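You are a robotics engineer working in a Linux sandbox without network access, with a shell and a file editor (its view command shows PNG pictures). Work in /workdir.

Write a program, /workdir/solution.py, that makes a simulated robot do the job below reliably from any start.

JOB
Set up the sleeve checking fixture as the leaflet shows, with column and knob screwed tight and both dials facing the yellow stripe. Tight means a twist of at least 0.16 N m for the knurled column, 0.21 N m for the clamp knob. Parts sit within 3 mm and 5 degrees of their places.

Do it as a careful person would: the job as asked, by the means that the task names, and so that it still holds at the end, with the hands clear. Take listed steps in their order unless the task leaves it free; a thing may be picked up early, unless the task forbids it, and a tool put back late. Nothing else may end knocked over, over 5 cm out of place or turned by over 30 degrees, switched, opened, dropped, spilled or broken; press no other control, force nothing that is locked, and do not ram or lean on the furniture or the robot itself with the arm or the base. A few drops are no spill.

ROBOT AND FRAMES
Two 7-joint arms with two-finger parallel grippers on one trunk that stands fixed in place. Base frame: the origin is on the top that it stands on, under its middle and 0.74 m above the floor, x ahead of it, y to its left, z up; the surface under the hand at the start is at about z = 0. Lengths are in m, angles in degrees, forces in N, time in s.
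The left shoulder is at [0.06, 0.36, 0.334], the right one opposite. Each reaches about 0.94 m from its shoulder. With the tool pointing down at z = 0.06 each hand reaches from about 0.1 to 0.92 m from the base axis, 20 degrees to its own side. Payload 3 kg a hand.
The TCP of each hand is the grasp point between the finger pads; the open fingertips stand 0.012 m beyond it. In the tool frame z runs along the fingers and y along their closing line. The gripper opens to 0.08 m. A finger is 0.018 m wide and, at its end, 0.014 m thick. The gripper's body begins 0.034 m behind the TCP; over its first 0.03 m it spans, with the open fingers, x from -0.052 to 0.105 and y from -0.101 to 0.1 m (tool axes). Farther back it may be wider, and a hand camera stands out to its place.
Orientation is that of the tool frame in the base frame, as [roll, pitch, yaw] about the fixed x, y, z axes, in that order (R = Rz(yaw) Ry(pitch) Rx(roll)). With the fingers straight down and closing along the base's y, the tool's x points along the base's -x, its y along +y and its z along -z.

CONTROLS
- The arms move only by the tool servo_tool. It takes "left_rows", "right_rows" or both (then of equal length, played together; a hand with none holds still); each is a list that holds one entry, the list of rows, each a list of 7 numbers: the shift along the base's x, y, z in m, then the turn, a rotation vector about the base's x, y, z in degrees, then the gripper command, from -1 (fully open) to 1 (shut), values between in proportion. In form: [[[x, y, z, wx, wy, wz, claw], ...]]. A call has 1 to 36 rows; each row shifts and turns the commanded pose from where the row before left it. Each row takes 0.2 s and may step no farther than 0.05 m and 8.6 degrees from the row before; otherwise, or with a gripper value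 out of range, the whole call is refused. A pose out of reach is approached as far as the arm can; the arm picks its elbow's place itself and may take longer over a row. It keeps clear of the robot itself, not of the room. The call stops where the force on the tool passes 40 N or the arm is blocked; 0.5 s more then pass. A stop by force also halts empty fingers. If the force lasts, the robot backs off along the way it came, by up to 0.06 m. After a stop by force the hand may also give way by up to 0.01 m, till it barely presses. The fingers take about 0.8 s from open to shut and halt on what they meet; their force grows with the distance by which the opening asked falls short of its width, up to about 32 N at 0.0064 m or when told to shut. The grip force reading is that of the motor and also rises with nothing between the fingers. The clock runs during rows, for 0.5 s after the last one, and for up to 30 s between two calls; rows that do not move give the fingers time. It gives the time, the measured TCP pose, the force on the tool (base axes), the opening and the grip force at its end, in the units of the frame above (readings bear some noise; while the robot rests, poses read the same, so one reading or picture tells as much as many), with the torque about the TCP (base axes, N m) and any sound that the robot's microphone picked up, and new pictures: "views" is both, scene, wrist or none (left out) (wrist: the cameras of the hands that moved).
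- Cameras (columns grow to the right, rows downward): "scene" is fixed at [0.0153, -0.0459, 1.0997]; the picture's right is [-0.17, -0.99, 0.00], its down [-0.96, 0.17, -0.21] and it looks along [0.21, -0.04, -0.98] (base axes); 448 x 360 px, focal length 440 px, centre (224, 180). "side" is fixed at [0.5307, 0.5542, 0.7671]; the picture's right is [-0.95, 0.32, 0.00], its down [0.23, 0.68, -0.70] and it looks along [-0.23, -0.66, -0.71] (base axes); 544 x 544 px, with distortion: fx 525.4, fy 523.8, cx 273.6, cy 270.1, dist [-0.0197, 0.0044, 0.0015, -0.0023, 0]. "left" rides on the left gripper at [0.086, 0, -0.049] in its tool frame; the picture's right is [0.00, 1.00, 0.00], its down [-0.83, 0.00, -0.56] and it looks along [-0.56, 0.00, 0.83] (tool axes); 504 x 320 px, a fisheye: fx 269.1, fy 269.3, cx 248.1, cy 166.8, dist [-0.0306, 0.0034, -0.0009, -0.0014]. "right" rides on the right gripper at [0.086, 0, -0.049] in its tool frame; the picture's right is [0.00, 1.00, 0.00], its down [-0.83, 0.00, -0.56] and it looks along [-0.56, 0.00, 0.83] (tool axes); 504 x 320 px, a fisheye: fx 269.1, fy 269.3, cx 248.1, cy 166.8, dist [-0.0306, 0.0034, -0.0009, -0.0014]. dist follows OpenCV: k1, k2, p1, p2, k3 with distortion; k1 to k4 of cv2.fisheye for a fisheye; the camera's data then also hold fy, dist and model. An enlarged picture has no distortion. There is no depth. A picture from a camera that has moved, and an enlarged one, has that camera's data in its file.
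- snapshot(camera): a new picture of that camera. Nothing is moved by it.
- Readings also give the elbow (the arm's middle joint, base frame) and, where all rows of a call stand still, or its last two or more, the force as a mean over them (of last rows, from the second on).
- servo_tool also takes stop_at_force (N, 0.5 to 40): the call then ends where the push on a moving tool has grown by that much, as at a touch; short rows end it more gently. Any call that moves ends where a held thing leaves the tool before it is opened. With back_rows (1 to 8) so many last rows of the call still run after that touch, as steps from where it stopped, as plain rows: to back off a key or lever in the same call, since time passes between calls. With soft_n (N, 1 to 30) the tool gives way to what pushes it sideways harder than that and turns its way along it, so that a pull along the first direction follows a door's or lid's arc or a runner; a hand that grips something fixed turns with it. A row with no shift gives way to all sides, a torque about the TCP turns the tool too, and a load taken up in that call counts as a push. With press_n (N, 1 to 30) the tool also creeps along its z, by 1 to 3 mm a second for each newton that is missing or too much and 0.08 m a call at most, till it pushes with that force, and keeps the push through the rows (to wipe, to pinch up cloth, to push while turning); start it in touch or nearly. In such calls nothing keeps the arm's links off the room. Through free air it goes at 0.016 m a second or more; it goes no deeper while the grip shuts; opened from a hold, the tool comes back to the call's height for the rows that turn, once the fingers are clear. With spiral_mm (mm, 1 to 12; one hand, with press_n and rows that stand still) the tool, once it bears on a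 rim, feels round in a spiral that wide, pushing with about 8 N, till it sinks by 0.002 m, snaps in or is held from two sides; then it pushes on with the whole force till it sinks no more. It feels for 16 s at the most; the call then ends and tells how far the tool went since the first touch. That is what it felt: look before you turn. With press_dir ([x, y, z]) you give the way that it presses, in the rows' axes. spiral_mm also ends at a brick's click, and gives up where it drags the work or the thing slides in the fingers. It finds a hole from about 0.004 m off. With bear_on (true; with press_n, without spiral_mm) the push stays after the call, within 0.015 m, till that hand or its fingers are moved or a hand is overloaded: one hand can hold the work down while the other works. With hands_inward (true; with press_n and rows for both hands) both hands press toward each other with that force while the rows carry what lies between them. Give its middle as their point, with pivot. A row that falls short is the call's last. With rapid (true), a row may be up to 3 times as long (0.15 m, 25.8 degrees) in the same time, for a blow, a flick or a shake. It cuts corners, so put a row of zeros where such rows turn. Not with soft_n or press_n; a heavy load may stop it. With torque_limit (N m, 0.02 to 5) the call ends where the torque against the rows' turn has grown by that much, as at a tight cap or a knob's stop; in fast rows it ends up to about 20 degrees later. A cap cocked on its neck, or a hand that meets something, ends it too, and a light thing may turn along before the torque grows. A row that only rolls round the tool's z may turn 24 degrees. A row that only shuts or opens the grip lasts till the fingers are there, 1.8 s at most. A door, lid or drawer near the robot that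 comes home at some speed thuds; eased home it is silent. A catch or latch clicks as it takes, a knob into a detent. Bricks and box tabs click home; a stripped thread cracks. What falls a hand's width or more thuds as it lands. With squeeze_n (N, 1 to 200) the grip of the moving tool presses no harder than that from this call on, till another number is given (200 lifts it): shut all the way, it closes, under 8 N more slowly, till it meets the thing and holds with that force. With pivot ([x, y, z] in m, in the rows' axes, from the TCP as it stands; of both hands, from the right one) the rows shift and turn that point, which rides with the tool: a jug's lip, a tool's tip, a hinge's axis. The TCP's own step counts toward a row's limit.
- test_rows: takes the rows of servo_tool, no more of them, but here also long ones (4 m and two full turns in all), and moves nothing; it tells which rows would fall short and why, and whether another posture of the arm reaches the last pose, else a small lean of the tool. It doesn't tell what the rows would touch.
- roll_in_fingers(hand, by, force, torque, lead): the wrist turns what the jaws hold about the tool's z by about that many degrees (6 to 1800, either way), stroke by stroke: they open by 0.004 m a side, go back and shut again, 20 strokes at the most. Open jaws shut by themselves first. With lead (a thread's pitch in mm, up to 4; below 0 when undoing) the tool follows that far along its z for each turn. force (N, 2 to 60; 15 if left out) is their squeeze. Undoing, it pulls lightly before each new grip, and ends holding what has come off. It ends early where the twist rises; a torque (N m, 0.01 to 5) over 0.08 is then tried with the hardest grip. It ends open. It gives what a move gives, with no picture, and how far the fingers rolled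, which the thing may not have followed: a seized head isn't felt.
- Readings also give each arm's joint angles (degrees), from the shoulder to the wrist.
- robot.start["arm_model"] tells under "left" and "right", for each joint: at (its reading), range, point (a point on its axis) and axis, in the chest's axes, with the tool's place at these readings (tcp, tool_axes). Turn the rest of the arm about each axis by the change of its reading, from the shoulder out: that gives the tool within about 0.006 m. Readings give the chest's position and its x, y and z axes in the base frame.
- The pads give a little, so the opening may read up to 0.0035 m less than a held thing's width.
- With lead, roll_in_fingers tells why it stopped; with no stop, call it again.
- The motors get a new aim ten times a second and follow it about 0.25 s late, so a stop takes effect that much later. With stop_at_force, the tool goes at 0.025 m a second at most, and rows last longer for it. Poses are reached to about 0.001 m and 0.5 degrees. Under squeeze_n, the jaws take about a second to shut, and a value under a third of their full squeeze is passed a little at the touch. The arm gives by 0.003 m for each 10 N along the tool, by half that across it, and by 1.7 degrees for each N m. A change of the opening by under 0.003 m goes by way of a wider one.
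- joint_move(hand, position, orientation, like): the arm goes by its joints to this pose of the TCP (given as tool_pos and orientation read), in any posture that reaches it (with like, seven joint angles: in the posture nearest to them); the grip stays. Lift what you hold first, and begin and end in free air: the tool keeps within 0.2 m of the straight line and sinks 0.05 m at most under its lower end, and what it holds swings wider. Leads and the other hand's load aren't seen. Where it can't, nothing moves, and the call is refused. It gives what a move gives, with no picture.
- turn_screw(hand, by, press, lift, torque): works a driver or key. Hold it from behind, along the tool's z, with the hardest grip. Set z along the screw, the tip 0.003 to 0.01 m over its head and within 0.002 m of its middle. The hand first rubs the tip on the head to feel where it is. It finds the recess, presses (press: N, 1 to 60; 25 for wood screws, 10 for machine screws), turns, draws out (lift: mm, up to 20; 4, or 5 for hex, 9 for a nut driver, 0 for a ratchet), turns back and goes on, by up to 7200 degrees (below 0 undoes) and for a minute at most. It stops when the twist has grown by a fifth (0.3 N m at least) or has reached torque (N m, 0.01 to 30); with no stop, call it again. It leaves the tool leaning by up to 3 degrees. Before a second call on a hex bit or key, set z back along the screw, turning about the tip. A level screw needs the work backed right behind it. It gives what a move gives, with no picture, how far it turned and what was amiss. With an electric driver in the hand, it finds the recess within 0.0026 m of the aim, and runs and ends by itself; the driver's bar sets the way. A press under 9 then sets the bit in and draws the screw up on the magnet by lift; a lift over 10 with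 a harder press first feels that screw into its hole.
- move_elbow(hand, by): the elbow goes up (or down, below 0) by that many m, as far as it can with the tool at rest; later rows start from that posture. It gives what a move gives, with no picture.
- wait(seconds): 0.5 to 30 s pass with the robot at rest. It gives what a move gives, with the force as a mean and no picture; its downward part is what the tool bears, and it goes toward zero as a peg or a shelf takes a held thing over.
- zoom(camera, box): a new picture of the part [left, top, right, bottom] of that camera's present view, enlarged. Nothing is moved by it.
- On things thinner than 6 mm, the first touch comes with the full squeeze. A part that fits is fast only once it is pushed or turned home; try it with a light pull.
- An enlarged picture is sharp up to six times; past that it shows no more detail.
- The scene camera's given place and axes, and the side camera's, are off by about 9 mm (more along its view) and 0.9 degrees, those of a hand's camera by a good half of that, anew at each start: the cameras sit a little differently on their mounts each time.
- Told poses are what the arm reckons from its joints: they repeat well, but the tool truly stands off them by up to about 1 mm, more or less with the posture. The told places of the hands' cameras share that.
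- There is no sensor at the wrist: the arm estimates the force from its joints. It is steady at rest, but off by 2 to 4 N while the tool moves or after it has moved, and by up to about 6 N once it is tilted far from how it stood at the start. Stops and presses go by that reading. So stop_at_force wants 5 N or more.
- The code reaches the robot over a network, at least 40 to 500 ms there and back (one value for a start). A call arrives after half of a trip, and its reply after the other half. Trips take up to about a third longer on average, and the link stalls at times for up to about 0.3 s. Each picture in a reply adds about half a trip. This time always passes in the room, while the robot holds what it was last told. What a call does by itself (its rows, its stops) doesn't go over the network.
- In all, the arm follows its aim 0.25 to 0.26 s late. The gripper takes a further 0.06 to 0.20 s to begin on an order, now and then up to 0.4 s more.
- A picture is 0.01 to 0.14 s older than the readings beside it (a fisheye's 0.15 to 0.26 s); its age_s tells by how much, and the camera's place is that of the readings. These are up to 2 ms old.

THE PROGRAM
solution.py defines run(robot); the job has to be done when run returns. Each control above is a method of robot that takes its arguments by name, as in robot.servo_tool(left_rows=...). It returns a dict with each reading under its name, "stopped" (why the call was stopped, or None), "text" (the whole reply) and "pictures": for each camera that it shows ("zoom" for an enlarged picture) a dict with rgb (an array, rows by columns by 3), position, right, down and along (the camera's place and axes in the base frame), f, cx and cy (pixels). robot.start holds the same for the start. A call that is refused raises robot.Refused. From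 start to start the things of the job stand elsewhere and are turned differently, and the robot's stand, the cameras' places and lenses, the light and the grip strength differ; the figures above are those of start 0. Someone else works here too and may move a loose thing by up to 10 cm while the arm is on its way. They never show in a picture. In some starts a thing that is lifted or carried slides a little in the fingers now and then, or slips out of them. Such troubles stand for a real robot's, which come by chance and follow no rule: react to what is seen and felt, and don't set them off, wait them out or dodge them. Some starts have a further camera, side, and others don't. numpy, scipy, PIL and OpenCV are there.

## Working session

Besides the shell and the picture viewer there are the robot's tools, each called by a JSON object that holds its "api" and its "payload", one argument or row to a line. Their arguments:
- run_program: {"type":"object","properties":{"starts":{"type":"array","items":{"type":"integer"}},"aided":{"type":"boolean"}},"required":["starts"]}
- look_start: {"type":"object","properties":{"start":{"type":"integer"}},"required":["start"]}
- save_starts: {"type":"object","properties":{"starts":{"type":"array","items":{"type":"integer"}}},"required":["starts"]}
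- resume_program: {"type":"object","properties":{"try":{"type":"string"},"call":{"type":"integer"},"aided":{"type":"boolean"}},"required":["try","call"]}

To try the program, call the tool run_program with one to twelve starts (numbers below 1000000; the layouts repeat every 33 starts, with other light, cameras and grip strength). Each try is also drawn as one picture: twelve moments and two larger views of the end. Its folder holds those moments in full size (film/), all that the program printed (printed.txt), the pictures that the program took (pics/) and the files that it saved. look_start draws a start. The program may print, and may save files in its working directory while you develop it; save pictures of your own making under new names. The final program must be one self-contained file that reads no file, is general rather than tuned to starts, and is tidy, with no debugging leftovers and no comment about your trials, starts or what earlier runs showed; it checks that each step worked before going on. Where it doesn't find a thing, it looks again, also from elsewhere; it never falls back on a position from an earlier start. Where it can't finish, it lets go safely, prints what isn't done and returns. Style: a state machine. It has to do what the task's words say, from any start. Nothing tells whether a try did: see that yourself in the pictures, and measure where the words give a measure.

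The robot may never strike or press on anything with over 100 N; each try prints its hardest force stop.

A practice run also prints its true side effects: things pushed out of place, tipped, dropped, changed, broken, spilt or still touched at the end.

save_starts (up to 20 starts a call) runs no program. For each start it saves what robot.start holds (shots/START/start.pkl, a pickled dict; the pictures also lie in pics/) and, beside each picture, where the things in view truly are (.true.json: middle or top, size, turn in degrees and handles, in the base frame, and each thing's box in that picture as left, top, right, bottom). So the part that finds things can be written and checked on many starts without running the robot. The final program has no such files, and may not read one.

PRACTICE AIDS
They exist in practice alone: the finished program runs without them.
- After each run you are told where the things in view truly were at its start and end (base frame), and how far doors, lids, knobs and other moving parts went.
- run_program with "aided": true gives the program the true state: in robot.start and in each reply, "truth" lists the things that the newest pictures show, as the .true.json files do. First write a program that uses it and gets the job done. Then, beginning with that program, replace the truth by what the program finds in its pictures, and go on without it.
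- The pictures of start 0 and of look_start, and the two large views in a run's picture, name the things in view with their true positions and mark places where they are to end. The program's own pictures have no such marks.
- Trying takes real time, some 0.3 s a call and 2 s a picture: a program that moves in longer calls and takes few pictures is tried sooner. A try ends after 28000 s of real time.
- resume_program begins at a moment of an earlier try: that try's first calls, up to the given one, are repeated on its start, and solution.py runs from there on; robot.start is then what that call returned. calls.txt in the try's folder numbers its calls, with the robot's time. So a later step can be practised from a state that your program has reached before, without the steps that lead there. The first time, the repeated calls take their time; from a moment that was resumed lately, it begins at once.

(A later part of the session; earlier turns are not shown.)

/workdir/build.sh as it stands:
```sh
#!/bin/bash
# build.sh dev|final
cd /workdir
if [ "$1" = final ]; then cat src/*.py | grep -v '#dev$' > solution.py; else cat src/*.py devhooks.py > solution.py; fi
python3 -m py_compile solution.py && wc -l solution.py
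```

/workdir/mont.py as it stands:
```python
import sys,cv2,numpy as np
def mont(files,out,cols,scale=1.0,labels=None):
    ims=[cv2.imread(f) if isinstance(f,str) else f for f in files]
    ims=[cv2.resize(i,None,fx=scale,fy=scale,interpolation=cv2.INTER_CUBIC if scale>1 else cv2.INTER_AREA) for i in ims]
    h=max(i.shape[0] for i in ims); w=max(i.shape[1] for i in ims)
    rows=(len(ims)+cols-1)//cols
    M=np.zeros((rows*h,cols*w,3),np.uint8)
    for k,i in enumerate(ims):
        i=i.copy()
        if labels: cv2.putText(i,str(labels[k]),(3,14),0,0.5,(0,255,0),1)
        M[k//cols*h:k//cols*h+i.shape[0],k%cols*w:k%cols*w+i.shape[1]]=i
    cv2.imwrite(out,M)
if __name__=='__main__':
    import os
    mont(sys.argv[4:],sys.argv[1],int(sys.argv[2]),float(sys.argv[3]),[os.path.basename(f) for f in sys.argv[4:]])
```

```bash
cd /workdir; cat src/d_vision.py
```

```text
# ---------------------------------------------------------------- pictures

DIRECTIONS = 8
VIEW_ERROR = 1.0 * MM
WOOD, PALE, DARK, BRASS, ORANGE, RED, BLUE, GREEN, GLARE = range(9)
COLOURS = {"wood": [WOOD], "pale": [PALE], "dark": [DARK], "grey": [PALE, DARK], "brass": [BRASS],
           "orange": [ORANGE], "red": [RED], "blue": [BLUE], "green": [GREEN]}


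def camera_pose(data):
    return pose(data["position"], axes(data["along"], data["right"]))


def tints(rgb):
    """Red over green, green over blue, and brightness, as logarithms."""
    r, g, b = cv2.split(np.log(cv2.GaussianBlur(rgb.astype(np.float32), (0, 0), 1.2) + 8))
    return cv2.merge([r - g, g - b, (r + g + b) / 3])


@dataclass
class Calibration:
    """How a camera truly sits on its mount, how far its arm stands off its readings, and how wood looks to it."""
    mount_fix: np.ndarray = field(default_factory=lambda: np.eye(4))
    offset: np.ndarray = field(default_factory=lambda: np.zeros(3))
    wood: np.ndarray = field(default_factory=lambda: np.array([0.28, 0.35, 4.7]))

    def learn_wood(self, pictures):
        samples = np.vstack([tints(picture.rgb)[::8, ::8].reshape(-1, 3) for picture in pictures])
        for window in (0.16, 0.1, 0.07):
            like_wood = samples[(np.abs(samples - self.wood)[:, :2] < window).all(axis=1)]
            if len(like_wood) > 500:
                self.wood = np.median(like_wood, axis=0)


class Picture:
    """An enlarged picture of a hand camera. Its blockers are the parts of the robot at that moment."""

    def __init__(self, data, calibration, blockers=()):
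        self.rgb = np.asarray(data["rgb"])
        self.f, self.centre = data["f"], np.array([data["cx"], data["cy"]]) - 0.5
        self.size = np.array(self.rgb.shape[1::-1])
        self.told, self.calibration = camera_pose(data), calibration
        self.blockers = [solid for solid in blockers if solid.gap(self.told[:3, 3]) > 20 * MM]
        self.correction, self.doubt = np.zeros(3), VIEW_ERROR
        self.find_edges()

    @property
    def camera(self):
        return shifted(self.told @ self.calibration.mount_fix, self.calibration.offset + self.correction)

    @property
    def eye(self):
        return self.camera[:3, 3]

    @cached_property
    def colours(self):
        """The colour class of each pixel, judged against the wood."""
        u, v, light = cv2.split(tints(self.rgb) - self.calibration.wood.astype(np.float32))
        rules = [((u < -0.5) & (v < -0.55), BLUE), ((u > 0.28) & (v < 0.2), RED), ((u < -0.33) & (v > -0.17), GREEN),
                 ((v > 0.16) & (u - 0.2 * v > 0.11), ORANGE), (v - np.maximum(u, -0.1) > 0.15, BRASS),
                 (self.rgb.max(axis=2) > 250, GLARE), ((u + v > -0.24) & (light > -0.8), WOOD), (light < -0.25, DARK)]
        return np.select(*zip(*rules), PALE).astype(np.uint8)

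    def project(self, points):
        """Pixels and depths of points."""
        camera = self.camera
        p = (points - camera[:3, 3]) @ camera[:3, :3]
        depth = np.maximum(p[..., 2], 1e-3)
        return self.f * p[..., :2] / depth[..., None] + self.centre, depth

    def inside(self, pixels, border=3):
        column, row = pixels[..., 0], pixels[..., 1]
        return (column >= border) & (row >= border) & (column < self.size[0] - border) & (row < self.size[1] - border)

    def index(self, pixels):
        at = np.clip(np.rint(pixels), 0, self.size - 1).astype(int)
        return at[..., 1], at[..., 0]

    def on_level(self, pixels, height):
        """Where the rays through these pixels meet a level plane."""
        flat = (np.asarray(pixels, float) - self.centre) / self.f
        rays = np.concatenate([flat, np.ones_like(flat[..., :1])], axis=-1) @ self.camera[:3, :3].T
        return self.eye + rays * ((height - self.eye[2]) / np.minimum(rays[..., 2:], -0.05))

    def shows(self, points, blockers=()):
        """Which points lie in the picture with nothing in front of them."""
        shown = self.inside(self.project(points)[0])
        if shown.any():
            near = points[shown]
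            centre = near.mean(axis=0)
            radius = np.linalg.norm(near - centre, axis=1).max()
            hidden = np.zeros(len(near), bool)
            for solid in in_the_way([*self.blockers, *blockers], centre, radius, self.eye):
                hidden |= solid.hides(near, self.eye) & (solid.gap(near) > 0)
            shown[shown] = ~hidden
        return shown

    def find_edges(self):
        """Finds thin edges and tables, for each pixel and direction, the nearest of them."""
        r, g, b = cv2.split(cv2.GaussianBlur(self.rgb.astype(np.float32), (0, 0), 1.1))
        channels = cv2.merge([(r + g + b) / 3, 1.3 * (r - g), g - b])
        light = cv2.GaussianBlur(channels[..., 0], (0, 0), 7) + 25
        dx, dy = (cv2.Sobel(channels, cv2.CV_32F, i, 1 - i, scale=1 / 8) for i in (1, 0))
        xx, yy, xy = (dx * dx).sum(axis=2), (dy * dy).sum(axis=2), (dx * dy).sum(axis=2)
        across = 0.5 * np.arctan2(2 * xy, xx - yy)
        strength = np.sqrt((xx + yy + np.hypot(xx - yy, 2 * xy)) / 2) / light
        cols, rows = np.meshgrid(*(np.arange(n, dtype=np.float32) for n in self.size))
        c, s = np.cos(across), np.sin(across)
        before, after = (cv2.remap(strength, cols + k * c, rows + k * s, cv2.INTER_LINEAR) for k in (-1, 1))
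        ridge = (strength >= before) & (strength > after) & (strength > max(0.009, 3.2 * np.median(strength)))
        _, labels, stats, _ = cv2.connectedComponentsWithStats(ridge.astype(np.uint8))
        ridge &= stats[labels, cv2.CC_STAT_AREA] >= 5
        offset = 0.5 * (before - after)[ridge] / (before + after - 2 * strength)[ridge]
        self.edge_normals = np.column_stack([c[ridge], s[ridge]])
        self.edges = np.column_stack([cols[ridge], rows[ridge]]) + offset[:, None] * self.edge_normals
        self.edge_table = np.vstack([[-1e4, -1e4], self.edges])
        self.claimed = np.zeros(len(self.edge_table), bool)
        self.nearest = np.zeros((DIRECTIONS, *ridge.shape), np.uint16)
        for k in range(DIRECTIONS):
            alike = ridge & (np.cos(2 * (across - k * np.pi / DIRECTIONS)) > 0.68)
            if alike.any():
                _, labels = cv2.distanceTransformWithLabels((~alike).astype(np.uint8), cv2.DIST_L2, 3,
                                                            labelType=cv2.DIST_LABEL_PIXEL)
                self.nearest[k] = np.r_[0, np.flatnonzero(alike[ridge]) + 1][labels]

    def claim(self, shape, T):
        """Marks the edges that this thing accounts for, so that they aren't taken for a loose part."""
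        if self.inside(self.project(apply(T, shape.points))[0]).sum() < 20:
            return
        fit = Fit(shape, [T], [self], spread=FIXED, samples=400).refine(2, 1)
        points, directions, weight = (values[0] for values in fit.edges_in(0, len(shape.points)))
        lines = np.zeros(self.rgb.shape[:2], np.uint8)
        ends = points[weight > 0, None] + 1.7 * MM * directions[weight > 0, None] * [[-1], [1]]
        pixels, depth = self.project(apply(fit.as_seen(0)[0], ends))
        if len(pixels):
            cv2.polylines(lines, np.rint(pixels).astype(np.int32), False, 1, int(2 + MM * self.f / depth.mean()))
            self.claimed[1:] |= lines[self.index(self.edges)] > 0

    def match(self, points, directions, loose):
        """For model edges, in m: how far the nearest like edge is, its offset across, and that offset's direction."""
        R = self.camera[:3, :3]
        pixels, depth = self.project(points)
        flat = (pixels - self.centre) / self.f
        d = directions @ R
        normal = unit((d[..., :2] - flat * d[..., 2:])[..., ::-1] * [-1, 1])
        k = np.rint(np.arctan2(normal[..., 1], normal[..., 0]) * DIRECTIONS / np.pi).astype(int) % DIRECTIONS
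        nearest = self.nearest[(k, *self.index(pixels))]
        miss = self.edge_table[nearest * ~(loose & self.claimed[nearest])] - pixels
        across = dot(miss, normal)
        away = np.maximum(np.abs(across), np.sqrt(dot(miss, miss)) - 0.7)
        slope = np.concatenate([normal, -dot(normal, flat)[..., None]], axis=-1)
        return away * depth / self.f, across * depth / self.f, slope @ R.T


def in_the_way(solids, centre, radius, eye):
    """The solids that may come between the eye and a ball."""
    if not solids:
        return []
    line = np.linspace(centre, eye, 16)
    reach = np.linspace(radius, 0, 16) + distance(centre, eye) / 30
    middles = np.array([solid.pose[:3, 3] for solid in solids])
    sizes = np.linalg.norm([solid.half for solid in solids], axis=1)
    close = (np.linalg.norm(middles[:, None] - line, axis=2) < reach + sizes[:, None]).any(axis=1)
    return [solid for solid, near in zip(solids, close) if near and (solid.gap(line) < reach).any()]


# ---------------------------------------------------------------- fitting shapes to pictures

EDGE_ERROR = 0.14 * MM
FREE = (20, 20, 8, 30, 30, 30)
LEVEL = (20, 20, 0.02, 0.01, 0.01, 30)
FIXED = (0.02, 0.02, 0.02, 0.01, 0.01, 0.01)
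FAINT_FIT, GOOD_FIT, FAIR_FIT, CLEAR_FIT = 0.3, 0.4, 0.48, 0.6


class Fit:
    """Draws many guesses of a shape's pose onto the pictures' edges at once.

    spread tells how far the truth may lie from a guess, in mm and degrees along and about the axes
    of frame. Each picture may be off as a whole by a little; that shift is fitted too.
    """

    def __init__(self, shape, guesses, pictures, blockers=(), spread=FREE, frame=np.eye(3), samples=120):
        self.shape, self.pictures, self.blockers, self.samples = shape, list(pictures), list(blockers), samples
        self.guesses = np.array(guesses)
        self.poses = self.guesses.copy()
        self.shifts = np.zeros((len(self.poses), len(self.pictures), 3))
        spread = np.r_[np.multiply(spread[:3], MM), np.radians(spread[3:])]
        both = np.kron(np.eye(2), frame)
        self.trust = both @ np.diag(spread ** -2.0) @ both.T

    def middles(self, poses):
        return poses[:, :3, :3] @ self.shape.middle + poses[:, :3, 3]

    def as_seen(self, k):
        poses = self.poses.copy()
        poses[:, :3, 3] += self.shifts[:, k]
        return poses

    def local_eye(self, k):
        return np.einsum("hji,hj->hi", self.poses[:, :3, :3], self.pictures[k].eye - self.poses[:, :3, 3])

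    def edges_in(self, k, count):
        """Edge samples that picture k should show of each pose, and their weights; all of them would sum to 1."""
        shape, eye = self.shape, self.local_eye(k)
        one, other = (eye @ n.T > dot(shape.points, n) for n in (shape.one, shape.other))
        weight = np.where(one != other, 1.0, one * shape.crease)
        chosen = np.argsort(weight == 0, axis=1, kind="stable")[:, :min(count, (weight > 0).sum(axis=1).max() + 1)]
        weight, points = np.take_along_axis(weight, chosen, axis=1), shape.points[chosen]
        weight[shape.hides_own(points, eye[:, None])] = 0
        weight /= weight.sum(axis=1, keepdims=True) + 1e-9
        return points, shape.directions[chosen], weight * self.pictures[k].shows(apply_all(self.as_seen(k), points),
                                                                                 self.blockers)

    def match(self, k, points, directions):
        world = apply_all(self.as_seen(k), points)
        return world, *self.pictures[k].match(world, apply_all(self.poses, directions, False), self.shape.loose)

    def pixel_size(self, k):
        return np.linalg.norm(self.middles(self.poses) - self.pictures[k].eye, axis=1)[:, None] / self.pictures[k].f

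    def refine(self, *reaches):
        """reaches are the distances in mm over which edges pull, stage by stage."""
        for reach in reaches:
            samples = [self.edges_in(k, self.samples) for k in range(len(self.pictures))]
            for _ in range(3):
                self.step(samples, reach * MM)
        return self

    def step(self, samples, reach):
        middles = self.middles(self.poses)
        back = np.hstack([self.middles(self.guesses) - middles,
                          rotation_vector(self.guesses[:, :3, :3] @ self.poses[:, :3, :3].transpose(0, 2, 1))])
        damping = np.diag(np.r_[np.ones(3), np.full(3, self.shape.radius ** 2)]) * 0.3 / reach ** 2
        A, b = np.tile(self.trust + damping, (len(middles), 1, 1)), back @ self.trust
        eliminated = []
        for k, (points, directions, weight) in enumerate(samples):
            world, away, across, slope = self.match(k, points, directions)
            J = np.concatenate([slope, np.cross(world - middles[:, None], slope)], axis=-1)
            weight = weight / (1 + away ** 2 / (reach ** 2 + self.pixel_size(k) ** 2)) ** 2 / EDGE_ERROR ** 2
            H = (J * weight[..., None]).transpose(0, 2, 1) @ J
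            g = np.einsum("hnk,hn->hk", J, weight * across)
            firmness = self.pictures[k].doubt ** -2
            give = np.linalg.inv(H[:, :3, :3] + firmness * np.eye(3))
            own = (give @ (g[:, :3] - firmness * self.shifts[:, k])[..., None])[..., 0]
            A += H - H[:, :, :3] @ give @ H[:, :3]
            b += g - (H[:, :, :3] @ own[..., None])[..., 0]
            eliminated.append((own, give @ H[:, :3]))
        step = np.linalg.solve(A, b[..., None])
        for k, (own, coupling) in enumerate(eliminated):
            self.shifts[:, k] += own - (coupling @ step)[..., 0]
        self.poses[:, :3, :3] = Rotation.from_rotvec(step[:, 3:, 0]).as_matrix() @ self.poses[:, :3, :3]
        self.poses[:, :3, 3] = middles + step[:, :3, 0] - self.poses[:, :3, :3] @ self.shape.middle

    def edge_scores(self, slack=2.5 * MM):
        """For each pose: the share of its visible edges that is found, and how many whole views that rests on."""
        found, seen = np.zeros((2, len(self.poses)))
        for k in range(len(self.pictures)):
            points, directions, weight = self.edges_in(k, 2 * self.samples)
            away = self.match(k, points, directions)[1]
            close = np.exp(-0.5 * away ** 2 / (self.pixel_size(k) ** 2 + (0.2 * MM) ** 2))
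            found += (weight * close).sum(axis=1) / (1 + (np.linalg.norm(self.shifts[:, k], axis=1) / slack) ** 4)
            seen += weight.sum(axis=1)
        return found / (seen + 0.15), seen

    def colour_scores(self):
        """For each pose: the share of its visible faces that has the right colour."""
        right, seen = np.full((2, len(self.poses)), 1e-3)
        for k, picture in enumerate(self.pictures):
            eye = self.local_eye(k)[:, None]
            for colour, (points, normals) in self.shape.patches.items():
                facing = dot(unit(eye - points), normals)
                local = np.broadcast_to(points, (len(eye), *points.shape))
                world = apply_all(self.as_seen(k), local)
                classes = picture.colours[picture.index(picture.project(world)[0])]
                weight = facing * ((facing > 0.3) & ~self.shape.hides_own(local, eye) & (classes != GLARE)
                                   & picture.shows(world, self.blockers))
                right += (weight * np.isin(classes, COLOURS[colour])).sum(axis=1)
                seen += weight.sum(axis=1)
        return right / seen

    def spine_scores(self):
        """For each pose: the share of its visible spine along which some edge runs."""
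        found, seen = np.ones((2, len(self.poses)))
        points = np.tile(self.shape.spine, (len(self.poses), 1, 1))
        for k, picture in enumerate(self.pictures if points.size else ()):
            world, away, _, _ = self.match(k, points, np.broadcast_to(Z, points.shape))
            shown = picture.shows(world, self.blockers) & ~self.shape.hides_own(points, self.local_eye(k)[:, None])
            found += (shown & (away < 2.5 * MM)).sum(axis=1)
            seen += shown.sum(axis=1)
        return found / seen

    def scores(self, slack=2.5 * MM):
        """How well the pictures bear out each pose; one upside down or sunk into the table is less likely."""
        on_its_head = self.poses[:, 2, 2] < -0.7
        lowest = (self.poses[:, 2, :3] @ self.shape.points[:200].T).min(axis=1) + self.poses[:, 2, 3]
        return (self.edge_scores(slack)[0] * np.minimum(1.0, 0.2 + self.colour_scores())
                * (0.7 + 0.3 * self.spine_scores()) * (1 - 0.1 * on_its_head)
                * np.interp(lowest, [-25 * MM, -8 * MM], [0.5, 1.0]))

    def keep(self, count, slack=2.5 * MM):
        """Keeps the best poses, best first."""
        self.score = self.scores(slack)
        best = np.argsort(-self.score)[:count]
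        self.guesses, self.poses, self.shifts, self.score = (
            values[best] for values in (self.guesses, self.poses, self.shifts, self.score))
        return self
```

```bash
cd /workdir; cat src/h_find.py; cat devhooks.py; cat t2.py dryall.sh lg.sh
```

```text
# ---------------------------------------------------------------- finding the base, the boards and the leaflet

FOOTPRINTS = {"base": ((-58, 50), (-128, 128)), "pin block": ((-92, 92), (-95, 95)),
              "parts board": ((-122, 122), (-120, 120)), "leaflet": ((-96, 52), (-210, 210))}
MAP_CELL = 6 * MM
MAP_POINTS = np.stack(np.meshgrid(np.arange(-0.1, 0.85, MAP_CELL), np.arange(-0.85, 0.85, MAP_CELL), [0.012],
                                  indexing="ij"), axis=-1)[:, :, 0]


def cover_map(pictures):
    """The table from above: 1 where something covers the wood, -1 where it is bare, 0 where it wasn't seen."""
    covered, seen = np.zeros((2, *MAP_POINTS.shape[:2]), np.float32)
    for picture in pictures:
        shown = picture.shows(MAP_POINTS)
        bare = picture.colours[picture.index(picture.project(MAP_POINTS)[0])] == WOOD
        covered += shown * np.where(bare, -1, 1)
        seen += shown
    return covered / np.maximum(seen, 1)


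def table_outline(pictures):
    bare = cv2.morphologyEx((cover_map(pictures) < 0).astype(np.uint8), cv2.MORPH_OPEN, np.ones((4, 4), np.uint8))
    return cv2.convexHull(MAP_POINTS[bare > 0][:, :2].astype(np.float32))


def footprint_guesses(kind, cover, count=8):
    """Level poses at which the thing's footprint is covered and the wood round it is bare."""
    footprint = box(*FOOTPRINTS[kind], (-100, 100))
    ticks = np.arange(-45, 46) * MAP_CELL
    around = np.stack(np.meshgrid(ticks, ticks, [0], indexing="ij"), axis=-1)[:, :, 0]
    yaws = np.arange(0, 360, 8)
    responses = []
    for yaw in yaws:
        gap = footprint.gap(around @ turn(Z, yaw))
        within, without = (gap < 0) & (gap > -0.03), (gap >= 0) & (gap < 0.015)
        responses.append(cv2.filter2D(cover, -1, (within / within.sum() - without / without.sum()).astype(np.float32),
                                      borderType=cv2.BORDER_CONSTANT))
    best, best_yaw = np.max(responses, axis=0), yaws[np.argmax(responses, axis=0)]
    guesses = []
    for _ in range(count):
        at = np.unravel_index(best.argmax(), best.shape)
        T = pose(MAP_POINTS[at] * [1, 1, 0], turn(Z, best_yaw[at]))
        middle = footprint.pose[:3, 3]
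        guesses += [T @ pose(middle, turn(Z, quarter)) @ pose(-middle) for quarter in (0, 90, 180, 270)]
        best[np.linalg.norm(MAP_POINTS - MAP_POINTS[at], axis=-1) < 0.02] = -np.inf
    return np.array(guesses)


def showing(pictures, shape, poses, share=0.15):
    """The pictures that hold a fair part of the shape at any of these poses."""
    points = apply_all(np.array(poses), shape.points[:60])
    return [picture for picture in pictures if picture.inside(picture.project(points)[0]).mean(axis=1).max() > share]


def find_large(kind, pictures, cell, slack=2.5 * MM):
    """The base, a board or the leaflet, or None."""
    shape = SHAPES[kind]
    cover = cover_map(pictures)
    cover[clearance([solid for thing in cell.things for solid in thing.solids()],
                    MAP_POINTS[..., None, :] * [1, 1, 0.3]) < 8 * MM] = -1
    guesses = footprint_guesses(kind, cover)
    fit = Fit(shape, guesses, showing(pictures, shape, guesses, 0.25), cell.solids(), LEVEL, samples=150)
    fit.refine(12, 6, 3).keep(4, slack)
    if kind == "leaflet":
        guesses = [T @ pose(panels * LEAFLET_PANEL * MM * Y) for T in fit.poses[:2] for panels in range(-2, 3)]
        fit = Fit(shape, guesses, showing(pictures, shape, guesses, 0.1), cell.solids(), LEVEL, samples=150).refine(6)
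    fit.refine(3, 1.5, 0.7).keep(1, slack)
    return Thing(kind, fit.poses[0], 1.0) if fit.score[0] > FAINT_FIT else None


def sighting_of_base(picture, guess):
    """The picture, points of the base and the pixels at which it shows them, or None."""
    shape = SHAPES["base"]
    offsets = np.arange(-12, 13, 6) * MM
    fit = Fit(shape, [shifted(guess, [x, y, 0]) for x in offsets for y in offsets], [picture], spread=(20, 20, 10, 2, 2, 3))
    fit.refine(4, 2).keep(3)
    fit.samples = 600
    fit.refine(1, 0.4).keep(1)
    points = MM * np.array([(x, y, BASE_TOP) for x in (-45, 0, 35) for y in (-70, 0, 70)])
    return (picture, points, picture.project(apply(fit.as_seen(0)[0], points))[0]) if fit.score[0] > 0.4 else None


def calibrate(calibrations, groups, base):
    """Finds how the cameras sit and where the base stands, so that all sightings of it agree.

    The sightings of a group were made from one posture and share the arm's error there.
    """
    start = base.pose.copy()
    own_end = 3 + 9 * len(calibrations)
    likely = np.r_[np.full(3, 0.1), np.tile(np.repeat([0.008, 0.012, 0.0005], 3), len(calibrations)),
                   np.tile(np.repeat([0.0005, 0.0015], 3), len(groups))]

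    def misfits(values):
        base.pose = start @ nudge(np.r_[values[:2], 0, 0, 0, values[2]])
        for calibration, own in zip(calibrations, values[3:own_end].reshape(-1, 9)):
            calibration.mount_fix, calibration.offset = nudge(own[:6]), own[6:]
        rows = [values / likely]
        for group, error in zip(groups, values[own_end:].reshape(-1, 6)):
            for picture, points, pixels in group:
                found, depth = picture.project(apply(base.pose @ nudge(error), points))
                rows.append(((found - pixels) * depth[:, None] / picture.f).ravel() / (0.3 * MM))
        return np.concatenate(rows)

    best = least_squares(misfits, 0 * likely, loss="soft_l1", f_scale=2, x_scale=likely).x
    misfits(best)
    log('calibrated', np.abs(misfits(best)[len(likely):]).mean().round(2), (best[3:own_end] * 1e3).round(1).tolist(), (best[own_end:].reshape(-1, 6)[:, :3] * 1e3).round(1).tolist())  #dev


# ---------------------------------------------------------------- finding the loose parts

COUNTS = {"bridge": 1, "spigot": 1, "knob": 1, "sleeve": 1, "column": 1, "pillar": 1, "dial": 2, "bush": 2, "button": 3,
          "washer": 1}
GROUNDS = "base", "pin block", "parts board"
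PIN_LENGTHS = {"button": 13, "spigot": 13, "pillar": 13, "bush": 11}


def leanings(*rings):
    """Rotations that lean z by each (degrees, count) ring's angle, in count directions, and keep x level."""
    return np.array([turn(Z, 360 * k / count) @ turn(X, degrees) for degrees, count in rings for k in range(count)])


ANY_WAY = leanings((0, 1), (30, 6), (60, 8), (90, 16), (180, 1))
FACE_UP = turn(Y, 90)

# Patches of colour that betray a part: kind, classes, least and greatest half width in mm, height of their middle
BLOBS = [("button", [BRASS, GLARE], 3.5, 12, 19), ("bush", [BRASS, GLARE], 3.5, 14, 15), ("spigot", [ORANGE], 6, 26, 24),
         ("knob", [RED], 6, 24, 12), ("column", [DARK], 6, 16, 30), ("column", [DARK, PALE, GLARE], 9, 16, 30),
         ("pillar", [DARK, PALE, GLARE], 5, 12, 42)]

# Round rims that betray a part: kind, radius, the rim's pose on the part, the ways in which it may lean
RIMS = [("sleeve", 28, pose(30 * MM * Z), leanings((0, 1), (30, 6), (80, 12))),
        ("washer", 13, pose(8 * MM * Z), leanings((0, 1), (33, 8))),
        ("column", 13, pose(58 * MM * Z), leanings((0, 1))),
        ("pillar", 10, pose(71 * MM * Z), leanings((0, 1))),
        ("dial", 21.5, pose(DIAL_CENTRE * MM * Z - 9 * MM * X, FACE_UP.T),
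         leanings((0, 1), (28, 8), (52, 12), (72, 18), (90, 20)))]


def ground_under(point, cell):
    """The height of the table, board or base under a point."""
    tops = [solid.pose[2, 3] + solid.half[2] for thing in cell.of_kind(*GROUNDS)
            for solid in thing.solids() if solid.gap(np.r_[point[:2], solid.pose[2, 3]]) < 0]
    return max(tops, default=0.0)


def resting(shape, rotations, anchor, picture, pixel, cell):
    """The poses in which the shape, so turned, rests with its anchor point seen at the pixel."""
    rises = -((shape.skin - anchor) @ rotations[:, 2].T).min(axis=0)
    ground = ground_under(picture.on_level(pixel, np.median(rises) + 0.01), cell)
    return [pose(picture.on_level(pixel, rise + ground) - R @ anchor, R) for R, rise in zip(rotations, rises)]


def peaks(values, apart, least):
    """Pixels of the local maxima of a map, highest first."""
    apart = int(apart) | 1
    tops = np.argwhere((values >= cv2.dilate(values, np.ones((apart, apart), np.uint8))) & (values > least))
    return tops[np.argsort(-values[tuple(tops.T)])][:, ::-1]


def millimetre(picture):
    """About how many pixels a millimetre on the table spans."""
    return MM * picture.f / distance(picture.on_level(picture.size / 2, 0.015), picture.eye)


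def blob_sites(picture, classes, least, most):
    scale = millimetre(picture)
    mask = np.isin(picture.colours, classes).astype(np.uint8)
    outlines = cv2.findContours(mask, cv2.RETR_CCOMP, cv2.CHAIN_APPROX_SIMPLE)[0]
    for outline in outlines:
        if cv2.contourArea(outline) < np.pi * (6 * scale) ** 2:
            cv2.drawContours(mask, [outline], -1, 1, cv2.FILLED)
    width = cv2.GaussianBlur(cv2.distanceTransform(np.pad(mask, 1), cv2.DIST_L2, 5)[1:-1, 1:-1], (0, 0), scale) / scale
    return [(pixel, width[pixel[1], pixel[0]]) for pixel in peaks(width, 12 * scale, least * 0.8)
            if width[pixel[1], pixel[0]] < most]


def rim_sites(picture, radius, height, rotations, free):
    """Pixels at which circles of this radius have their middle, each with the way that it leans."""
    scale = millimetre(picture) / 2
    points = picture.on_level(picture.edges[free], height)
    along = picture.on_level((picture.edges + picture.edge_normals[:, ::-1] * [-1, 1])[free], height) - points
    planes = unit(np.cross(points - picture.eye, along))
    size = picture.size // 2
    votes = np.zeros((len(rotations), size[1], size[0]), np.float32)
    for layer, rotation in zip(votes, rotations):
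        inward = radius * MM * unit(planes - np.outer(planes @ rotation[:, 2], rotation[:, 2]))
        pixels = picture.project(np.vstack([points + inward, points - inward]))[0]
        pixels = np.rint(pixels[picture.inside(pixels)] / 2).astype(int)
        np.add.at(layer, (pixels[:, 1], pixels[:, 0]), 1)
        blur = (0.6 + 0.04 * radius) * scale
        layer[:] = cv2.GaussianBlur(layer, (0, 0), blur) * blur ** 2 / (2 * radius * scale)
    best = votes.max(axis=0)
    return [(2 * pixel, rotations[np.argsort(-votes[:, pixel[1], pixel[0]])[:2 + len(rotations) // 3]])
            for pixel in peaks(best, 1.2 * radius * scale, 0.2)[:5]]


def bridge_guesses(picture, cell):
    count, labels, stats, _ = cv2.connectedComponentsWithStats((picture.colours == BLUE).astype(np.uint8))
    for label in np.flatnonzero(stats[:, cv2.CC_STAT_AREA] > 250 * millimetre(picture) ** 2)[1:]:
        points = picture.on_level(np.argwhere(labels == label)[::7, ::-1], 0.018)
        points = points[picture.shows(points, [solid for thing in cell.of_kind("leaflet") for solid in thing.solids()])]
        if len(points) > 30:
            middle = points.mean(axis=0)
            along = np.linalg.svd(points - middle, full_matrices=False)[2][0]
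            reach = (points - middle) @ along
            yield middle, [pose(middle + along * (end - 0.092 * np.sign(end)), axes(Z, np.cross(along, Z)) @ lean)
                           @ pose(-6 * MM * Z) for end in (reach.min(), reach.max())
                           for lean in (np.eye(3), turn(X, 15), turn(X, -15), turn(Y, 25), turn(Y, -25), turn(Y, 90))]


def sites(kind, picture, cell):
    """Places in a picture that may show a part of this kind, each with guesses of its pose."""
    shape = SHAPES[kind]
    taken = cell.fixed + [solid for thing in cell.things if thing.kind not in GROUNDS for solid in thing.solids()]
    stripe = box(*STRIPE, (0, BASE_TOP)).moved(cell.of_kind("base")[0].pose)
    if kind == "bridge":
        yield from bridge_guesses(picture, cell)
    for block, (owner, x, y, _) in itertools.product(cell.of_kind("pin block"), PIN_BLOCK_HOLES):
        stored = block.pose @ pose(MM * np.array([x, y, PIN_BLOCK_TOP - PIN_LENGTHS.get(kind, 0)]))
        fits = owner == kind or (owner, kind) == ("bush", "button")
        if fits and picture.shows(apply(stored, shape.middle)[None])[0]:
            yield apply(stored, shape.middle), [stored]
    for seat in cell.open_seats(kind):
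        if picture.shows(apply(seat.pose, shape.middle)[None])[0] and seat.tries:
            yield apply(seat.pose, shape.middle), [seat.pose, shifted(seat.pose, Z * seat.depth * MM / 2)]
    for _, classes, least, most, height in (blob for blob in BLOBS if blob[0] == kind):
        for pixel, half_width in blob_sites(picture, classes, least, most):
            place = picture.on_level(pixel, BASE_TOP * MM)
            is_stripe = half_width < 6.3 and stripe.gap(place) < 2 * MM
            if cell.on_table(place) and picture.shows(place[None], taken)[0] and not is_stripe:
                yield place, resting(shape, ANY_WAY, height * MM * Z, picture, pixel, cell)
    for _, radius, rim, rotations in (rim for rim in RIMS if rim[0] == kind):
        height = 0.008 + (0.018 if kind == "dial" else rim[2, 3])
        free = picture.shows(picture.on_level(picture.edges, 0.004), taken) & ~picture.claimed[1:]
        for pixel, leans in rim_sites(picture, radius, height, rotations, free):
            guesses = resting(shape, leans @ rim[:3, :3].T, rim[:3, 3], picture, pixel, cell)
            yield picture.on_level(pixel, height), guesses + [T @ flipped(kind) for T in guesses]


def about_dial(axis, degrees):
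    return pose(DIAL_CENTRE * MM * Z, turn(axis, degrees)) @ pose(-DIAL_CENTRE * MM * Z)


def flipped(kind):
    """The turn that puts a part the other way up in the same room."""
    middle = SHAPES[kind].middle
    return about_dial(Z, 180) if kind == "dial" else pose(middle, turn(X, 180)) @ pose(-middle)


def shaken(T, shape, count=16):
    """The pose and some that lie a little off it."""
    about = pose(shape.middle)
    steps = np.random.default_rng(1).normal(size=(count, 6)) * np.repeat([0.7 * MM, 0.06], 3)
    return [T] + [T @ about @ nudge(step) @ inverse(about) for step in steps]


def best_fit(kind, guesses, pictures, blockers, samples=120):
    """The pose, near one of the guesses, that suits the pictures best, and its score."""
    shape = SHAPES[kind]
    pictures = showing(pictures, shape, guesses)[-4:]
    fit = Fit(shape, guesses, pictures, blockers, samples=60).refine(4, 2).keep(4)
    if kind == "dial" and fit.score[0] > 0.12:
        spins = [T @ about_dial(X, degrees) for T in fit.poses for degrees in range(0, 360, 10)]
        fit = Fit(shape, spins, pictures, blockers, samples=90).refine(2).keep(4)
    if fit.score[0] > 0.22:
        guesses = [*fit.poses[1:], *shaken(fit.poses[0], shape)]
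        guesses += [fit.poses[0] @ flipped(kind), *(fit.poses[0] @ pose(k * 6 * MM * X) for k in (-2, -1, 1, 2))]
        fit = Fit(shape, guesses, pictures, blockers, samples=samples).refine(1.5, 0.7).keep(1)
    return fit.poses[0], fit.score[0]


def settled(thing, pictures, cell):
    """A pose that stands flat on what is under it, if the pictures bear that out; else the pose as it is."""
    shape, T = thing.shape, thing.pose
    up = min(((X, -X) if thing.kind == "dial" else (Z, -Z)), key=lambda axis: angle(T[:3, :3] @ axis, Z))
    if angle(T[:3, :3] @ up, Z) > 14:
        return T
    rotation = aligning(T[:3, :3] @ up, Z) @ T[:3, :3]
    ground = ground_under(thing.middle, cell)
    height = -((shape.skin - shape.middle) @ rotation[2]).min()
    levels = {ground, ground - PIN_LENGTHS.get(thing.kind, 0) * MM}
    guesses = [pose(np.r_[thing.middle[:2], level + height] - rotation @ shape.middle, rotation)
               for level in levels if abs(level + height - thing.middle[2]) < 7 * MM and level >= 0]
    if not guesses:
        return T
    pictures, blockers = showing(pictures, shape, guesses)[-4:], cell.solids(but=[thing])
    flat = Fit(shape, guesses, pictures, blockers, LEVEL, samples=200).refine(2, 1, 0.5).keep(1)
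    loose = Fit(shape, [T], pictures, blockers, samples=200).refine(1, 0.5).keep(1)
    return flat.poses[0] if flat.score[0] > 0.93 * loose.score[0] - 0.01 else T


def overlaps(thing, cell):
    """Whether the thing would share its room with another thing or the robot."""
    entered = any(np.isfinite(seat.height_of(thing)) for seat in cell.open_seats(thing.kind))
    others = [other for other in cell.of_kind("leaflet", *COUNTS) if other is not thing and not (entered and other.fitted)
              and (other.kind == thing.kind or other.score > min(FAIR_FIT, thing.score))]
    sunk = clearance([solid for other in others for solid in other.solids()],
                     apply(thing.pose, thing.shape.skin)[:, None]) < -2 * MM
    grounds = cell.fixed + [solid for ground in cell.of_kind(*GROUNDS) for solid in ground.solids()]
    return (sunk.mean() > 0.06 or clearance(grounds, thing.middle[None]) < -7 * MM
            or any(distance(thing.middle, other.middle) < 7 * MM for other in others))


def candidates(kind, pictures, cell):
    """Things of this kind that the pictures may show, the clearest first."""
    found, tried = [], []
    for picture in pictures:
        for place, guesses in sites(kind, picture, cell):
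            if cell.on_table(place) and all(distance(place, other) > (0.004 if score < CLEAR_FIT else 0.012)
                                            for other, score in tried):
                thing = Thing(kind, *best_fit(kind, guesses, pictures, cell.solids()))
                tried.append((place, thing.score))
                if thing.score > FAINT_FIT:
                    found.append(thing)
    return sorted(found, key=lambda thing: -thing.score)
import builtins,pickle,time
_LOG=open('log.txt','w')
def log(*a): builtins.print(*a,file=_LOG,flush=True)
PICLOG=[]; _T0=time.time(); _TR={}
NAMES={'rest button':'button','centring spigot':'spigot','guide pillar':'pillar','master sleeve':'sleeve','gauge bridge':'bridge','thick washer':'washer','stem bush':'bush','dial gauge':'dial','knurled column':'column','clamp knob':'knob'}
def CLOCK(job): return f"t={job.cell.hands[0].readings.get('time_s',0):.0f} real={time.time()-_T0:.0f} cpu={time.process_time():.0f}"
def TRUTH(thing):
    m=[(distance(t['centre'],thing.middle),t) for t in _TR.get('t',[]) if NAMES.get(t['name'])==thing.kind]
    if not m: return ''
    t=min(m,key=lambda v:v[0])[1]
    return f"| truth err {((thing.middle-t['centre'])*1e3).round(1)} tilt {t['tilt']} yaw {t['yaw']}"
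_cp=Cell.picture
def _picture(s,hand,target,radius):
    p=_cp(s,hand,target,radius)
    PICLOG.append(dict(hand=hand.name,target=target,readings={k:v for k,v in hand.readings.items() if k.startswith(('left_','right_'))},fix=hand.calibration.mount_fix.copy(),offset=hand.calibration.offset.copy(),
        things=[(t.kind,t.pose.copy(),t.fitted,t is hand.held) for t in s.things],hold=hand.hold,outline=s.outline,truth=_TR.get('t')))
    p.n=len(PICLOG)-1
    pickle.dump(PICLOG,open('piclog.pkl','wb')); return p
Cell.picture=_picture
_run=run
def run(robot):
    z=robot.zoom
    class R:
        def __getattr__(s,n): return getattr(robot,n)
        def zoom(s,**k):
            r=z(**k)
            if r.get('truth'): _TR['t']=r['truth'] if isinstance(r['truth'],list) else r['truth'].get('things',[])
            return r
    try: _run(R())
    except Exception:
        import traceback; log(traceback.format_exc()); raise
    log('END',round(time.time()-_T0))
_call=Hand.call
_TRACE=open('trace.txt','w')
def _c(s,control,**a):
    rows=a.get(s.name+'_rows')
    d={k:v for k,v in a.items() if not k.endswith('_rows') and k not in('like','hand')}
    if rows: d['sum']=(np.sum(rows[0],axis=0)[:6]*[1e3,1e3,1e3,1,1,1]).round(1).tolist(); d['n']=len(rows[0]); d['claw']=round(rows[0][-1][6],2)
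    if 'position' in d: d['position']=np.round(d['position'],3).tolist(); d['orientation']=np.round(d['orientation']).tolist()
    try: r=_call(s,control,**a)
    except Exception as e:
        builtins.print(s.name,control,d,'EXC',e,file=_TRACE,flush=True); log('      exc',s.name,control,str(e)[:150]); raise
    builtins.print(r['time_s'],s.name,control,d,'->',np.round(s.reading('tool_pos'),4).tolist(),s.reading('orientation'),'F',s.reading('wrist_force'),s.reading('wrist_torque'),'gap',s.opening,'q',s.reading('joint angles'),r['stopped'] or '',file=_TRACE,flush=True)
    if r['stopped'] and a.get('stop_at_force',99)>9: log('      stop',r['time_s'],control,d,r['stopped'][:200])
    return r
Hand.call=_c
def EXTRA(r): return {k:v for k,v in r.items() if not k.startswith(('left_','right_','chest','time_s','text','stopped','pictures','truth'))}
_sv=Job.survey
def _survey(s):
    r=_sv(s); pickle.dump(([(t.kind,t.pose) for t in s.cell.things],s.cell.outline),open('things.pkl','wb')); return r
Job.survey=_survey
from dv import *
def dry(d,verbose=False):
    j,c=surveyed(d); st=State.CHOOSE; n=0; out=[]; T0=time.process_time()
    while st is not State.FACE_DIALS and n<120:
        n+=1
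        if st is State.CHOOSE: st=j.choose()
        elif st is State.EXAMINE: st=State.PLAN
        elif st is State.PLAN:
            t=time.process_time()
            try: st=j.plan()
            except Setback as e:
                out.append(f'FAIL({j.thing.kind}@{j.thing.middle.round(3).tolist()} for {j.seat.kind} {time.process_time()-t:.0f}s)')
                if j.thing.kind==j.seat.kind: j.thing.pose=j.seat.pose; j.thing.fitted=True; j.seat.filled_by=j.thing
                else: c.forget(j.thing)
                st=State.CHOOSE
            dt=time.process_time()-t
        elif st is State.TAKE:
            m=j.move; T=m.leaving@inverse(m.grip.tool)
            out.append(f"{j.thing.kind[:3]}{'' if j.to_seat else '>TABLE'}{'/%d'%m.grip.tilt if m.grip.tilt else ''}{':c%.0f'%m.cost if m.cost>18 else ''}{':%.0fs'%dt if dt>5 else ''}")
            if verbose: print(f"{j.thing.kind:7s}{m.hand.name:6s} tilt{m.grip.tilt:4d} cost {m.cost:4.1f} slack {(m.opening-m.grip.width)*500:.1f} seat {j.to_seat} hold {(inverse(m.grip.tool)[:3,3]*1e3).round(1)} drop {(T[2,3]-j.seat.pose[2,3])*1e3:.1f} {dt:.1f}s")
            j.thing.pose=T
            if j.to_seat: j.thing.pose[:3,3]=j.seat.pose[:3,3]; j.thing.fitted=True; j.seat.filled_by=j.thing
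            st=State.CHOOSE
        elif st is State.SEARCH: out.append('missing-'+j.seat.kind); t=Thing(j.seat.kind,j.seat.pose,0.7,fitted=True); c.things.append(t); j.seat.filled_by=t; st=State.CHOOSE
        else: out.append(str(st)); break
    for x in c.of_kind('dial'):
        o=plan_turning(c,x,j.base.pose[:3,:3]); out.append('turn:'+('%d'%o[2] if o else 'FAIL')); x.pose=pose(x.pose[:3,3],j.base.pose[:3,:3])
    print(d.split('start')[1],' '.join(out),f'[{time.process_time()-T0:.0f}s]',flush=True)
def latest(k): return sorted(os.path.dirname(f) for f in glob.glob(f'runs/*_start{k}/things.pkl'))[-1]
if __name__=='__main__':
    for k in sys.argv[1:]: dry(latest(int(k)))
#!/bin/bash
# dry run of the planner on layouts
cd /workdir; export OMP_NUM_THREADS=1 OPENBLAS_NUM_THREADS=1
printf "%s\n" "$@" | xargs -P2 -I{} timeout 500 python3 t2.py {} 2>&1 | sort -n
#!/bin/bash
# lg.sh run [from-pattern] : compact log
sed -n "/${2:-SURVEY}/,\$p" runs/$1/log.txt | grep -v "^CHOOSE\|^PLAN\|^CARRY\|^CHECK\|^INSERT\|^EXAMINE\|^RECOVER\|shift base\|      stop.*\(spiral\|roll_in\)" | sed -e 's/ real=.*//; s/truth err//; s/\[ */[/g; s/  */ /g' | cut -c1-${3:-170}
```

```bash
cd /workdir; cp -r src bak/src_0210; ./build.sh dev; cat dv.py; cat t5.py
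```

```text
2477 solution.py
# offline helpers
import glob,json,os,sys,pickle,time
exec(''.join(open(f).read() for f in sorted(glob.glob('/workdir/src/*.py'))))
from mont import mont
log=print
def TRUTH(t): return ''
def CLOCK(j): return ''
def loadpic(f,cal=None,blockers=()):
    c=json.load(open(f[:-3]+'json')); c['rgb']=cv2.imread(f)[...,::-1].copy()
    if cal is None: cal=Calibration()
    if isinstance(cal,np.ndarray): cal=Calibration(cal)
    return Picture(c,cal,blockers)
def overlay(pic,items,scale=1.0,edges=False,blockers=(),text=None):
    im=cv2.resize(pic.rgb[...,::-1].copy(),None,fx=scale,fy=scale,interpolation=cv2.INTER_CUBIC)
    if edges:
        for u,cl in zip(pic.edges,pic.claimed[1:]):
            x,y=np.rint((u+0.5)*scale-0.5).astype(int)
            if 0<=x<im.shape[1] and 0<=y<im.shape[0]: im[y,x]=(0,0,255) if cl else (255,255,0)
    for shape,T in items:
        f=Fit(shape,[T],[pic],blockers); p,d,w=f.edges_in(0,5000); W,away,_,_=f.match(0,p,d); u=pic.project(W)[0][0]
        for ui,wi,ri in zip(u,w[0],away[0]):
            x,y=np.rint((ui+0.5)*scale-0.5).astype(int)
            if wi>0: cv2.rectangle(im,(x,y),(x+(scale>1.4),y+(scale>1.4)),(0,255,0) if ri<0.3*MM+f.pixel_size(0)[0,0] else (255,0,255),-1)
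    if text: cv2.putText(im,text,(3,32),0,0.5,(0,255,255),1)
    return im
PAL=np.array([(60,110,160),(200,200,200),(40,40,40),(0,220,220),(0,120,255),(0,0,200),(255,60,0),(0,200,0),(255,0,255)],np.uint8)
class Stub:
    def __init__(s,k): s.start=pickle.load(open(f'/workdir/shots/{k%33}/start.pkl','rb'))
def loadrun(d,n=None,usefix=True):
    """cell and pictures of a run that had devhooks"""
    k=int(d.split('start')[1]); c=Cell(Stub(k)); L=pickle.load(open(d+'/piclog.pkl','rb')); fs=sorted(glob.glob(d+'/pics/*zoom.png'),key=lambda f:int(os.path.basename(f).split('_')[0])); pics=[]
    H={h.name:h for h in c.hands}
    for i,(f,l) in enumerate(zip(fs,L)):
        if usefix: H[l['hand']].calibration.mount_fix=l['fix']; H[l['hand']].calibration.offset=l.get('offset',np.zeros(3))
        if n is not None and (i>=n if isinstance(n,int) else i not in n): continue
        c.hands[0].readings.update(l['readings']); p=loadpic(f,H[l['hand']].calibration,[s for h in c.hands for s in h.solids()]); p.hand=l['hand']; p.n=i; p.target=l['target']; p.tool=H[l['hand']].tool; pics.append(p)
    for h in c.hands:
        own=[loadpic0(f) for f,l in zip(fs[:21],L) if l['hand']==h.name]
        if own: h.calibration.learn_wood(own)
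    return c,pics
class loadpic0:
    def __init__(s,f): s.rgb=cv2.imread(f)[...,::-1]
NAMES={'rest button':'button','centring spigot':'spigot','guide pillar':'pillar','master sleeve':'sleeve','gauge bridge':'bridge','thick washer':'washer','stem bush':'bush','dial gauge':'dial','knurled column':'column','clamp knob':'knob','fixture leaflet':'leaflet','gauge parts board':'parts board','pin block':'pin block'}
def truth(k):
    S={}
    for f in glob.glob(f'/workdir/shots/{k%33}/pics/*.true.json'):
        for t in json.load(open(f))['things']: S[(t['name'],tuple(t['centre']))]=dict(t,kind=NAMES[t['name']])
    return list(S.values())

def tilt(t): return angle(t.pose[:3,2],Z)
def report(c,k):
    tr=truth(k); bad=0
    for t in tr:
        if t['kind'] not in COUNTS: continue
        m=[(distance(x.middle,t['centre']),x) for x in c.of_kind(t['kind'])]
        d,x=min(m,key=lambda v:v[0]) if m else (9,None)
        if d>0.004 or abs(tilt(x)-t['tilt'])>6 and abs(180-tilt(x)-t['tilt'])>6 or (tilt(x)>150 and t['kind'] not in('bridge','washer')): print('   ',t['kind'],t['centre'],t['tilt'],'MISSING' if d>0.03 else f'err {((x.middle-t["centre"])*1e3).round(1)} tilt {tilt(x):.0f}')
    for x in c.things:
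        if x.kind in COUNTS and not any(t['kind']==x.kind and distance(x.middle,t['centre'])<0.03 for t in tr): print('    FALSE',x.kind,x.middle.round(3),round(x.score,2))

def state(d,n=-1):
    """job with the things as believed at picture n of a run"""
    k=int(d.split('start')[1]); L=pickle.load(open(d+'/piclog.pkl','rb')); l=L[n]; j=Job(Stub(k)); c=j.cell; c.outline=l['outline']
    c.things=[Thing(a,b.copy(),0.7,fitted=f) for a,b,f,h in l['things']]; j.base=c.of_kind('base')[0]; c.seats=seats_on(j.base)
    for h in c.hands: h.readings[h.name+'_joint angles']=np.degrees(c.parking[h])
    return j,c

def show(d,ns,kind,T,out='/workdir/tmp/o.png',scale=1.0,refine=True,cols=True):
    c,pics=loadrun(d,ns); j,cc=state(d,ns[0]); bl=[s for t in cc.things if distance(t.middle,apply(T,SHAPES[kind].middle))>0.012 for s in t.solids()]
    for p in pics: cc.explain(p)
    f=Fit(SHAPES[kind],shaken(T,SHAPES[kind]),pics,bl,samples=300)
    if refine: f.refine(2,1,.5)
    f.keep(1); print(kind,'edge',f.edge_scores(),'colour',f.colour_scores().round(2),f.middles(f.poses)[0].round(4),'tilt',round(angle(f.poses[0][:3,2],Z)))
    ims=[overlay(p,[(SHAPES[kind],f.as_seen(k)[0])],scale,edges=not cols,blockers=bl) for k,p in enumerate(pics)]
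    rows=[np.hstack(ims)]+([np.hstack([cv2.resize(PAL[p.colours],None,fx=scale,fy=scale,interpolation=0) for p in pics])] if cols else [])
    cv2.imwrite(out,np.vstack(rows)); return f,pics

def surveyed(d):
    k=int(d.split('start')[1]); things,outline=pickle.load(open(d+'/things.pkl','rb')); j=Job(Stub(k)); c=j.cell; c.outline=outline
    c.things=[Thing(a,b,0.7) for a,b in things]; j.base=c.of_kind('base')[0]; c.seats=seats_on(j.base)
    for h in c.hands: h.readings[h.name+'_joint angles']=np.degrees(c.parking[h])
    return j,c

def calibrated(d,ns):
    """pictures with the final calibration, and the surveyed cell"""
    cc,pics=loadrun(d,ns); L=pickle.load(open(d+'/piclog.pkl','rb'))
    for h in cc.hands:
        l=[l for l in L if l['hand']==h.name][-1]; h.calibration.mount_fix=l['fix']; h.calibration.offset=l['offset']
    j,c=surveyed(d)
    for p in pics: c.explain(p)
    return c,pics
def crop(p,P,r,size=250,items=(),edges=False,colours=False,blockers=()):
    im=cv2.resize(PAL[p.colours],None,fx=2,fy=2,interpolation=0) if colours else overlay(p,items,2.0,edges=edges,blockers=blockers)
    u=p.project(np.array(P))[0]*2; s=p.f*2/distance(p.eye,P)*r; h=size/2
    im=cv2.warpAffine(im,np.array([[h/s,0,h-u[0]*h/s],[0,h/s,h-u[1]*h/s]]),(size,size),flags=cv2.INTER_CUBIC); cv2.putText(im,str(p.n),(3,15),0,0.5,(0,255,255),1); return im
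def grid(ims,n,out='/workdir/tmp/o.png'):
    ims=ims+[ims[0]*0]*(-len(ims)%n); cv2.imwrite(out,np.vstack([np.hstack(ims[i:i+n]) for i in range(0,len(ims),n)]))
def seeing(pics,P): return [p for p in pics if p.inside(p.project(np.array(P))[0],10)]

def topview(c,P,r=0.16,size=330,extra=(),text=''):
    t=np.linspace(r,-r,size); G=np.stack(np.meshgrid(P[0]+t,P[1]+t,indexing='ij'),-1); im=np.zeros((size,size,3),np.uint8)+np.uint8([60,110,160]); H=np.zeros((size,size))
    def px(W): return np.column_stack([(r-(W[:,1]-P[1]))/(2*r)*size,(r-(W[:,0]-P[0]))/(2*r)*size]).astype(np.int32)
    items=[(s,(200,200,200)) for s in c.fixed[1:]]+[(s,{'base':(60,60,60),'leaflet':(200,230,230),'pin block':(170,170,170),'parts board':(150,150,150)}.get(x.kind,(0,160,0) if x.fitted else (0,220,255))) for x in c.things for s in x.solids()]
    for s,col in sorted(items,key=lambda v:v[0].skin(1)[:,2].max()):
        W=s.skin(max(s.half.max()/6,0.003)); W=W[W[:,2]>-0.002]
        if len(W)>2: h=cv2.convexHull(px(W)); cv2.fillPoly(im,[h],col); cv2.polylines(im,[h],True,(0,0,0))
    for s in extra: cv2.polylines(im,[cv2.convexHull(px(s.skin(0.01)))],True,(255,0,255))
    cv2.circle(im,(size//2,size//2),3,(0,0,255),-1); cv2.putText(im,text,(3,15),0,0.5,(255,0,0),2); return im
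def built(j,c,upto):
    """fills the seats before the first one of this kind with the nearest parts"""
    for s in c.seats:
        if s.kind==upto: break
        m=[t for t in c.loose_parts() if t.kind==s.kind]
        t=m[0] if m else Thing(s.kind,s.pose)
        if not m: c.things.append(t)
        t.pose=s.pose; t.fitted=True; s.filled_by=t
def why(c,t):
    src=taking_site(c,t); room=[f for f in GRIPS[t.kind] if src.has_room(f).any()]
    reach=[(f,h) for f in room for h in c.hands if np.isfinite(src.reach(h,f,c.obstacles(h,but=[t]))).any()]
    ok=sorted({(round(f[0].width*1e3),f[0].tilt,h.name[0]) for f,h in reach if any(np.isfinite(src.best_way(g,src.reach(h,f,None))[0]) for g in f)})
    return f"room {sorted({(round(f[0].width*1e3),f[0].tilt) for f in room})} reach {len(reach)} ok {ok}"
from dv import *
from t2 import latest
ims=[]
for a in sys.argv[1:]:
    k,kind,*n=a.split(':'); j,c=surveyed(latest(int(k)))
    t=c.of_kind(kind)[0] if not n else min(c.of_kind(kind),key=lambda t:distance(t.middle[:2],[float(v) for v in n]))
    built(j,c,kind); print(a,t.middle.round(4),round(tilt(t),1),why(c,t)); ims.append(topview(c,t.middle,size=300,text=a))
grid(ims,4)
```

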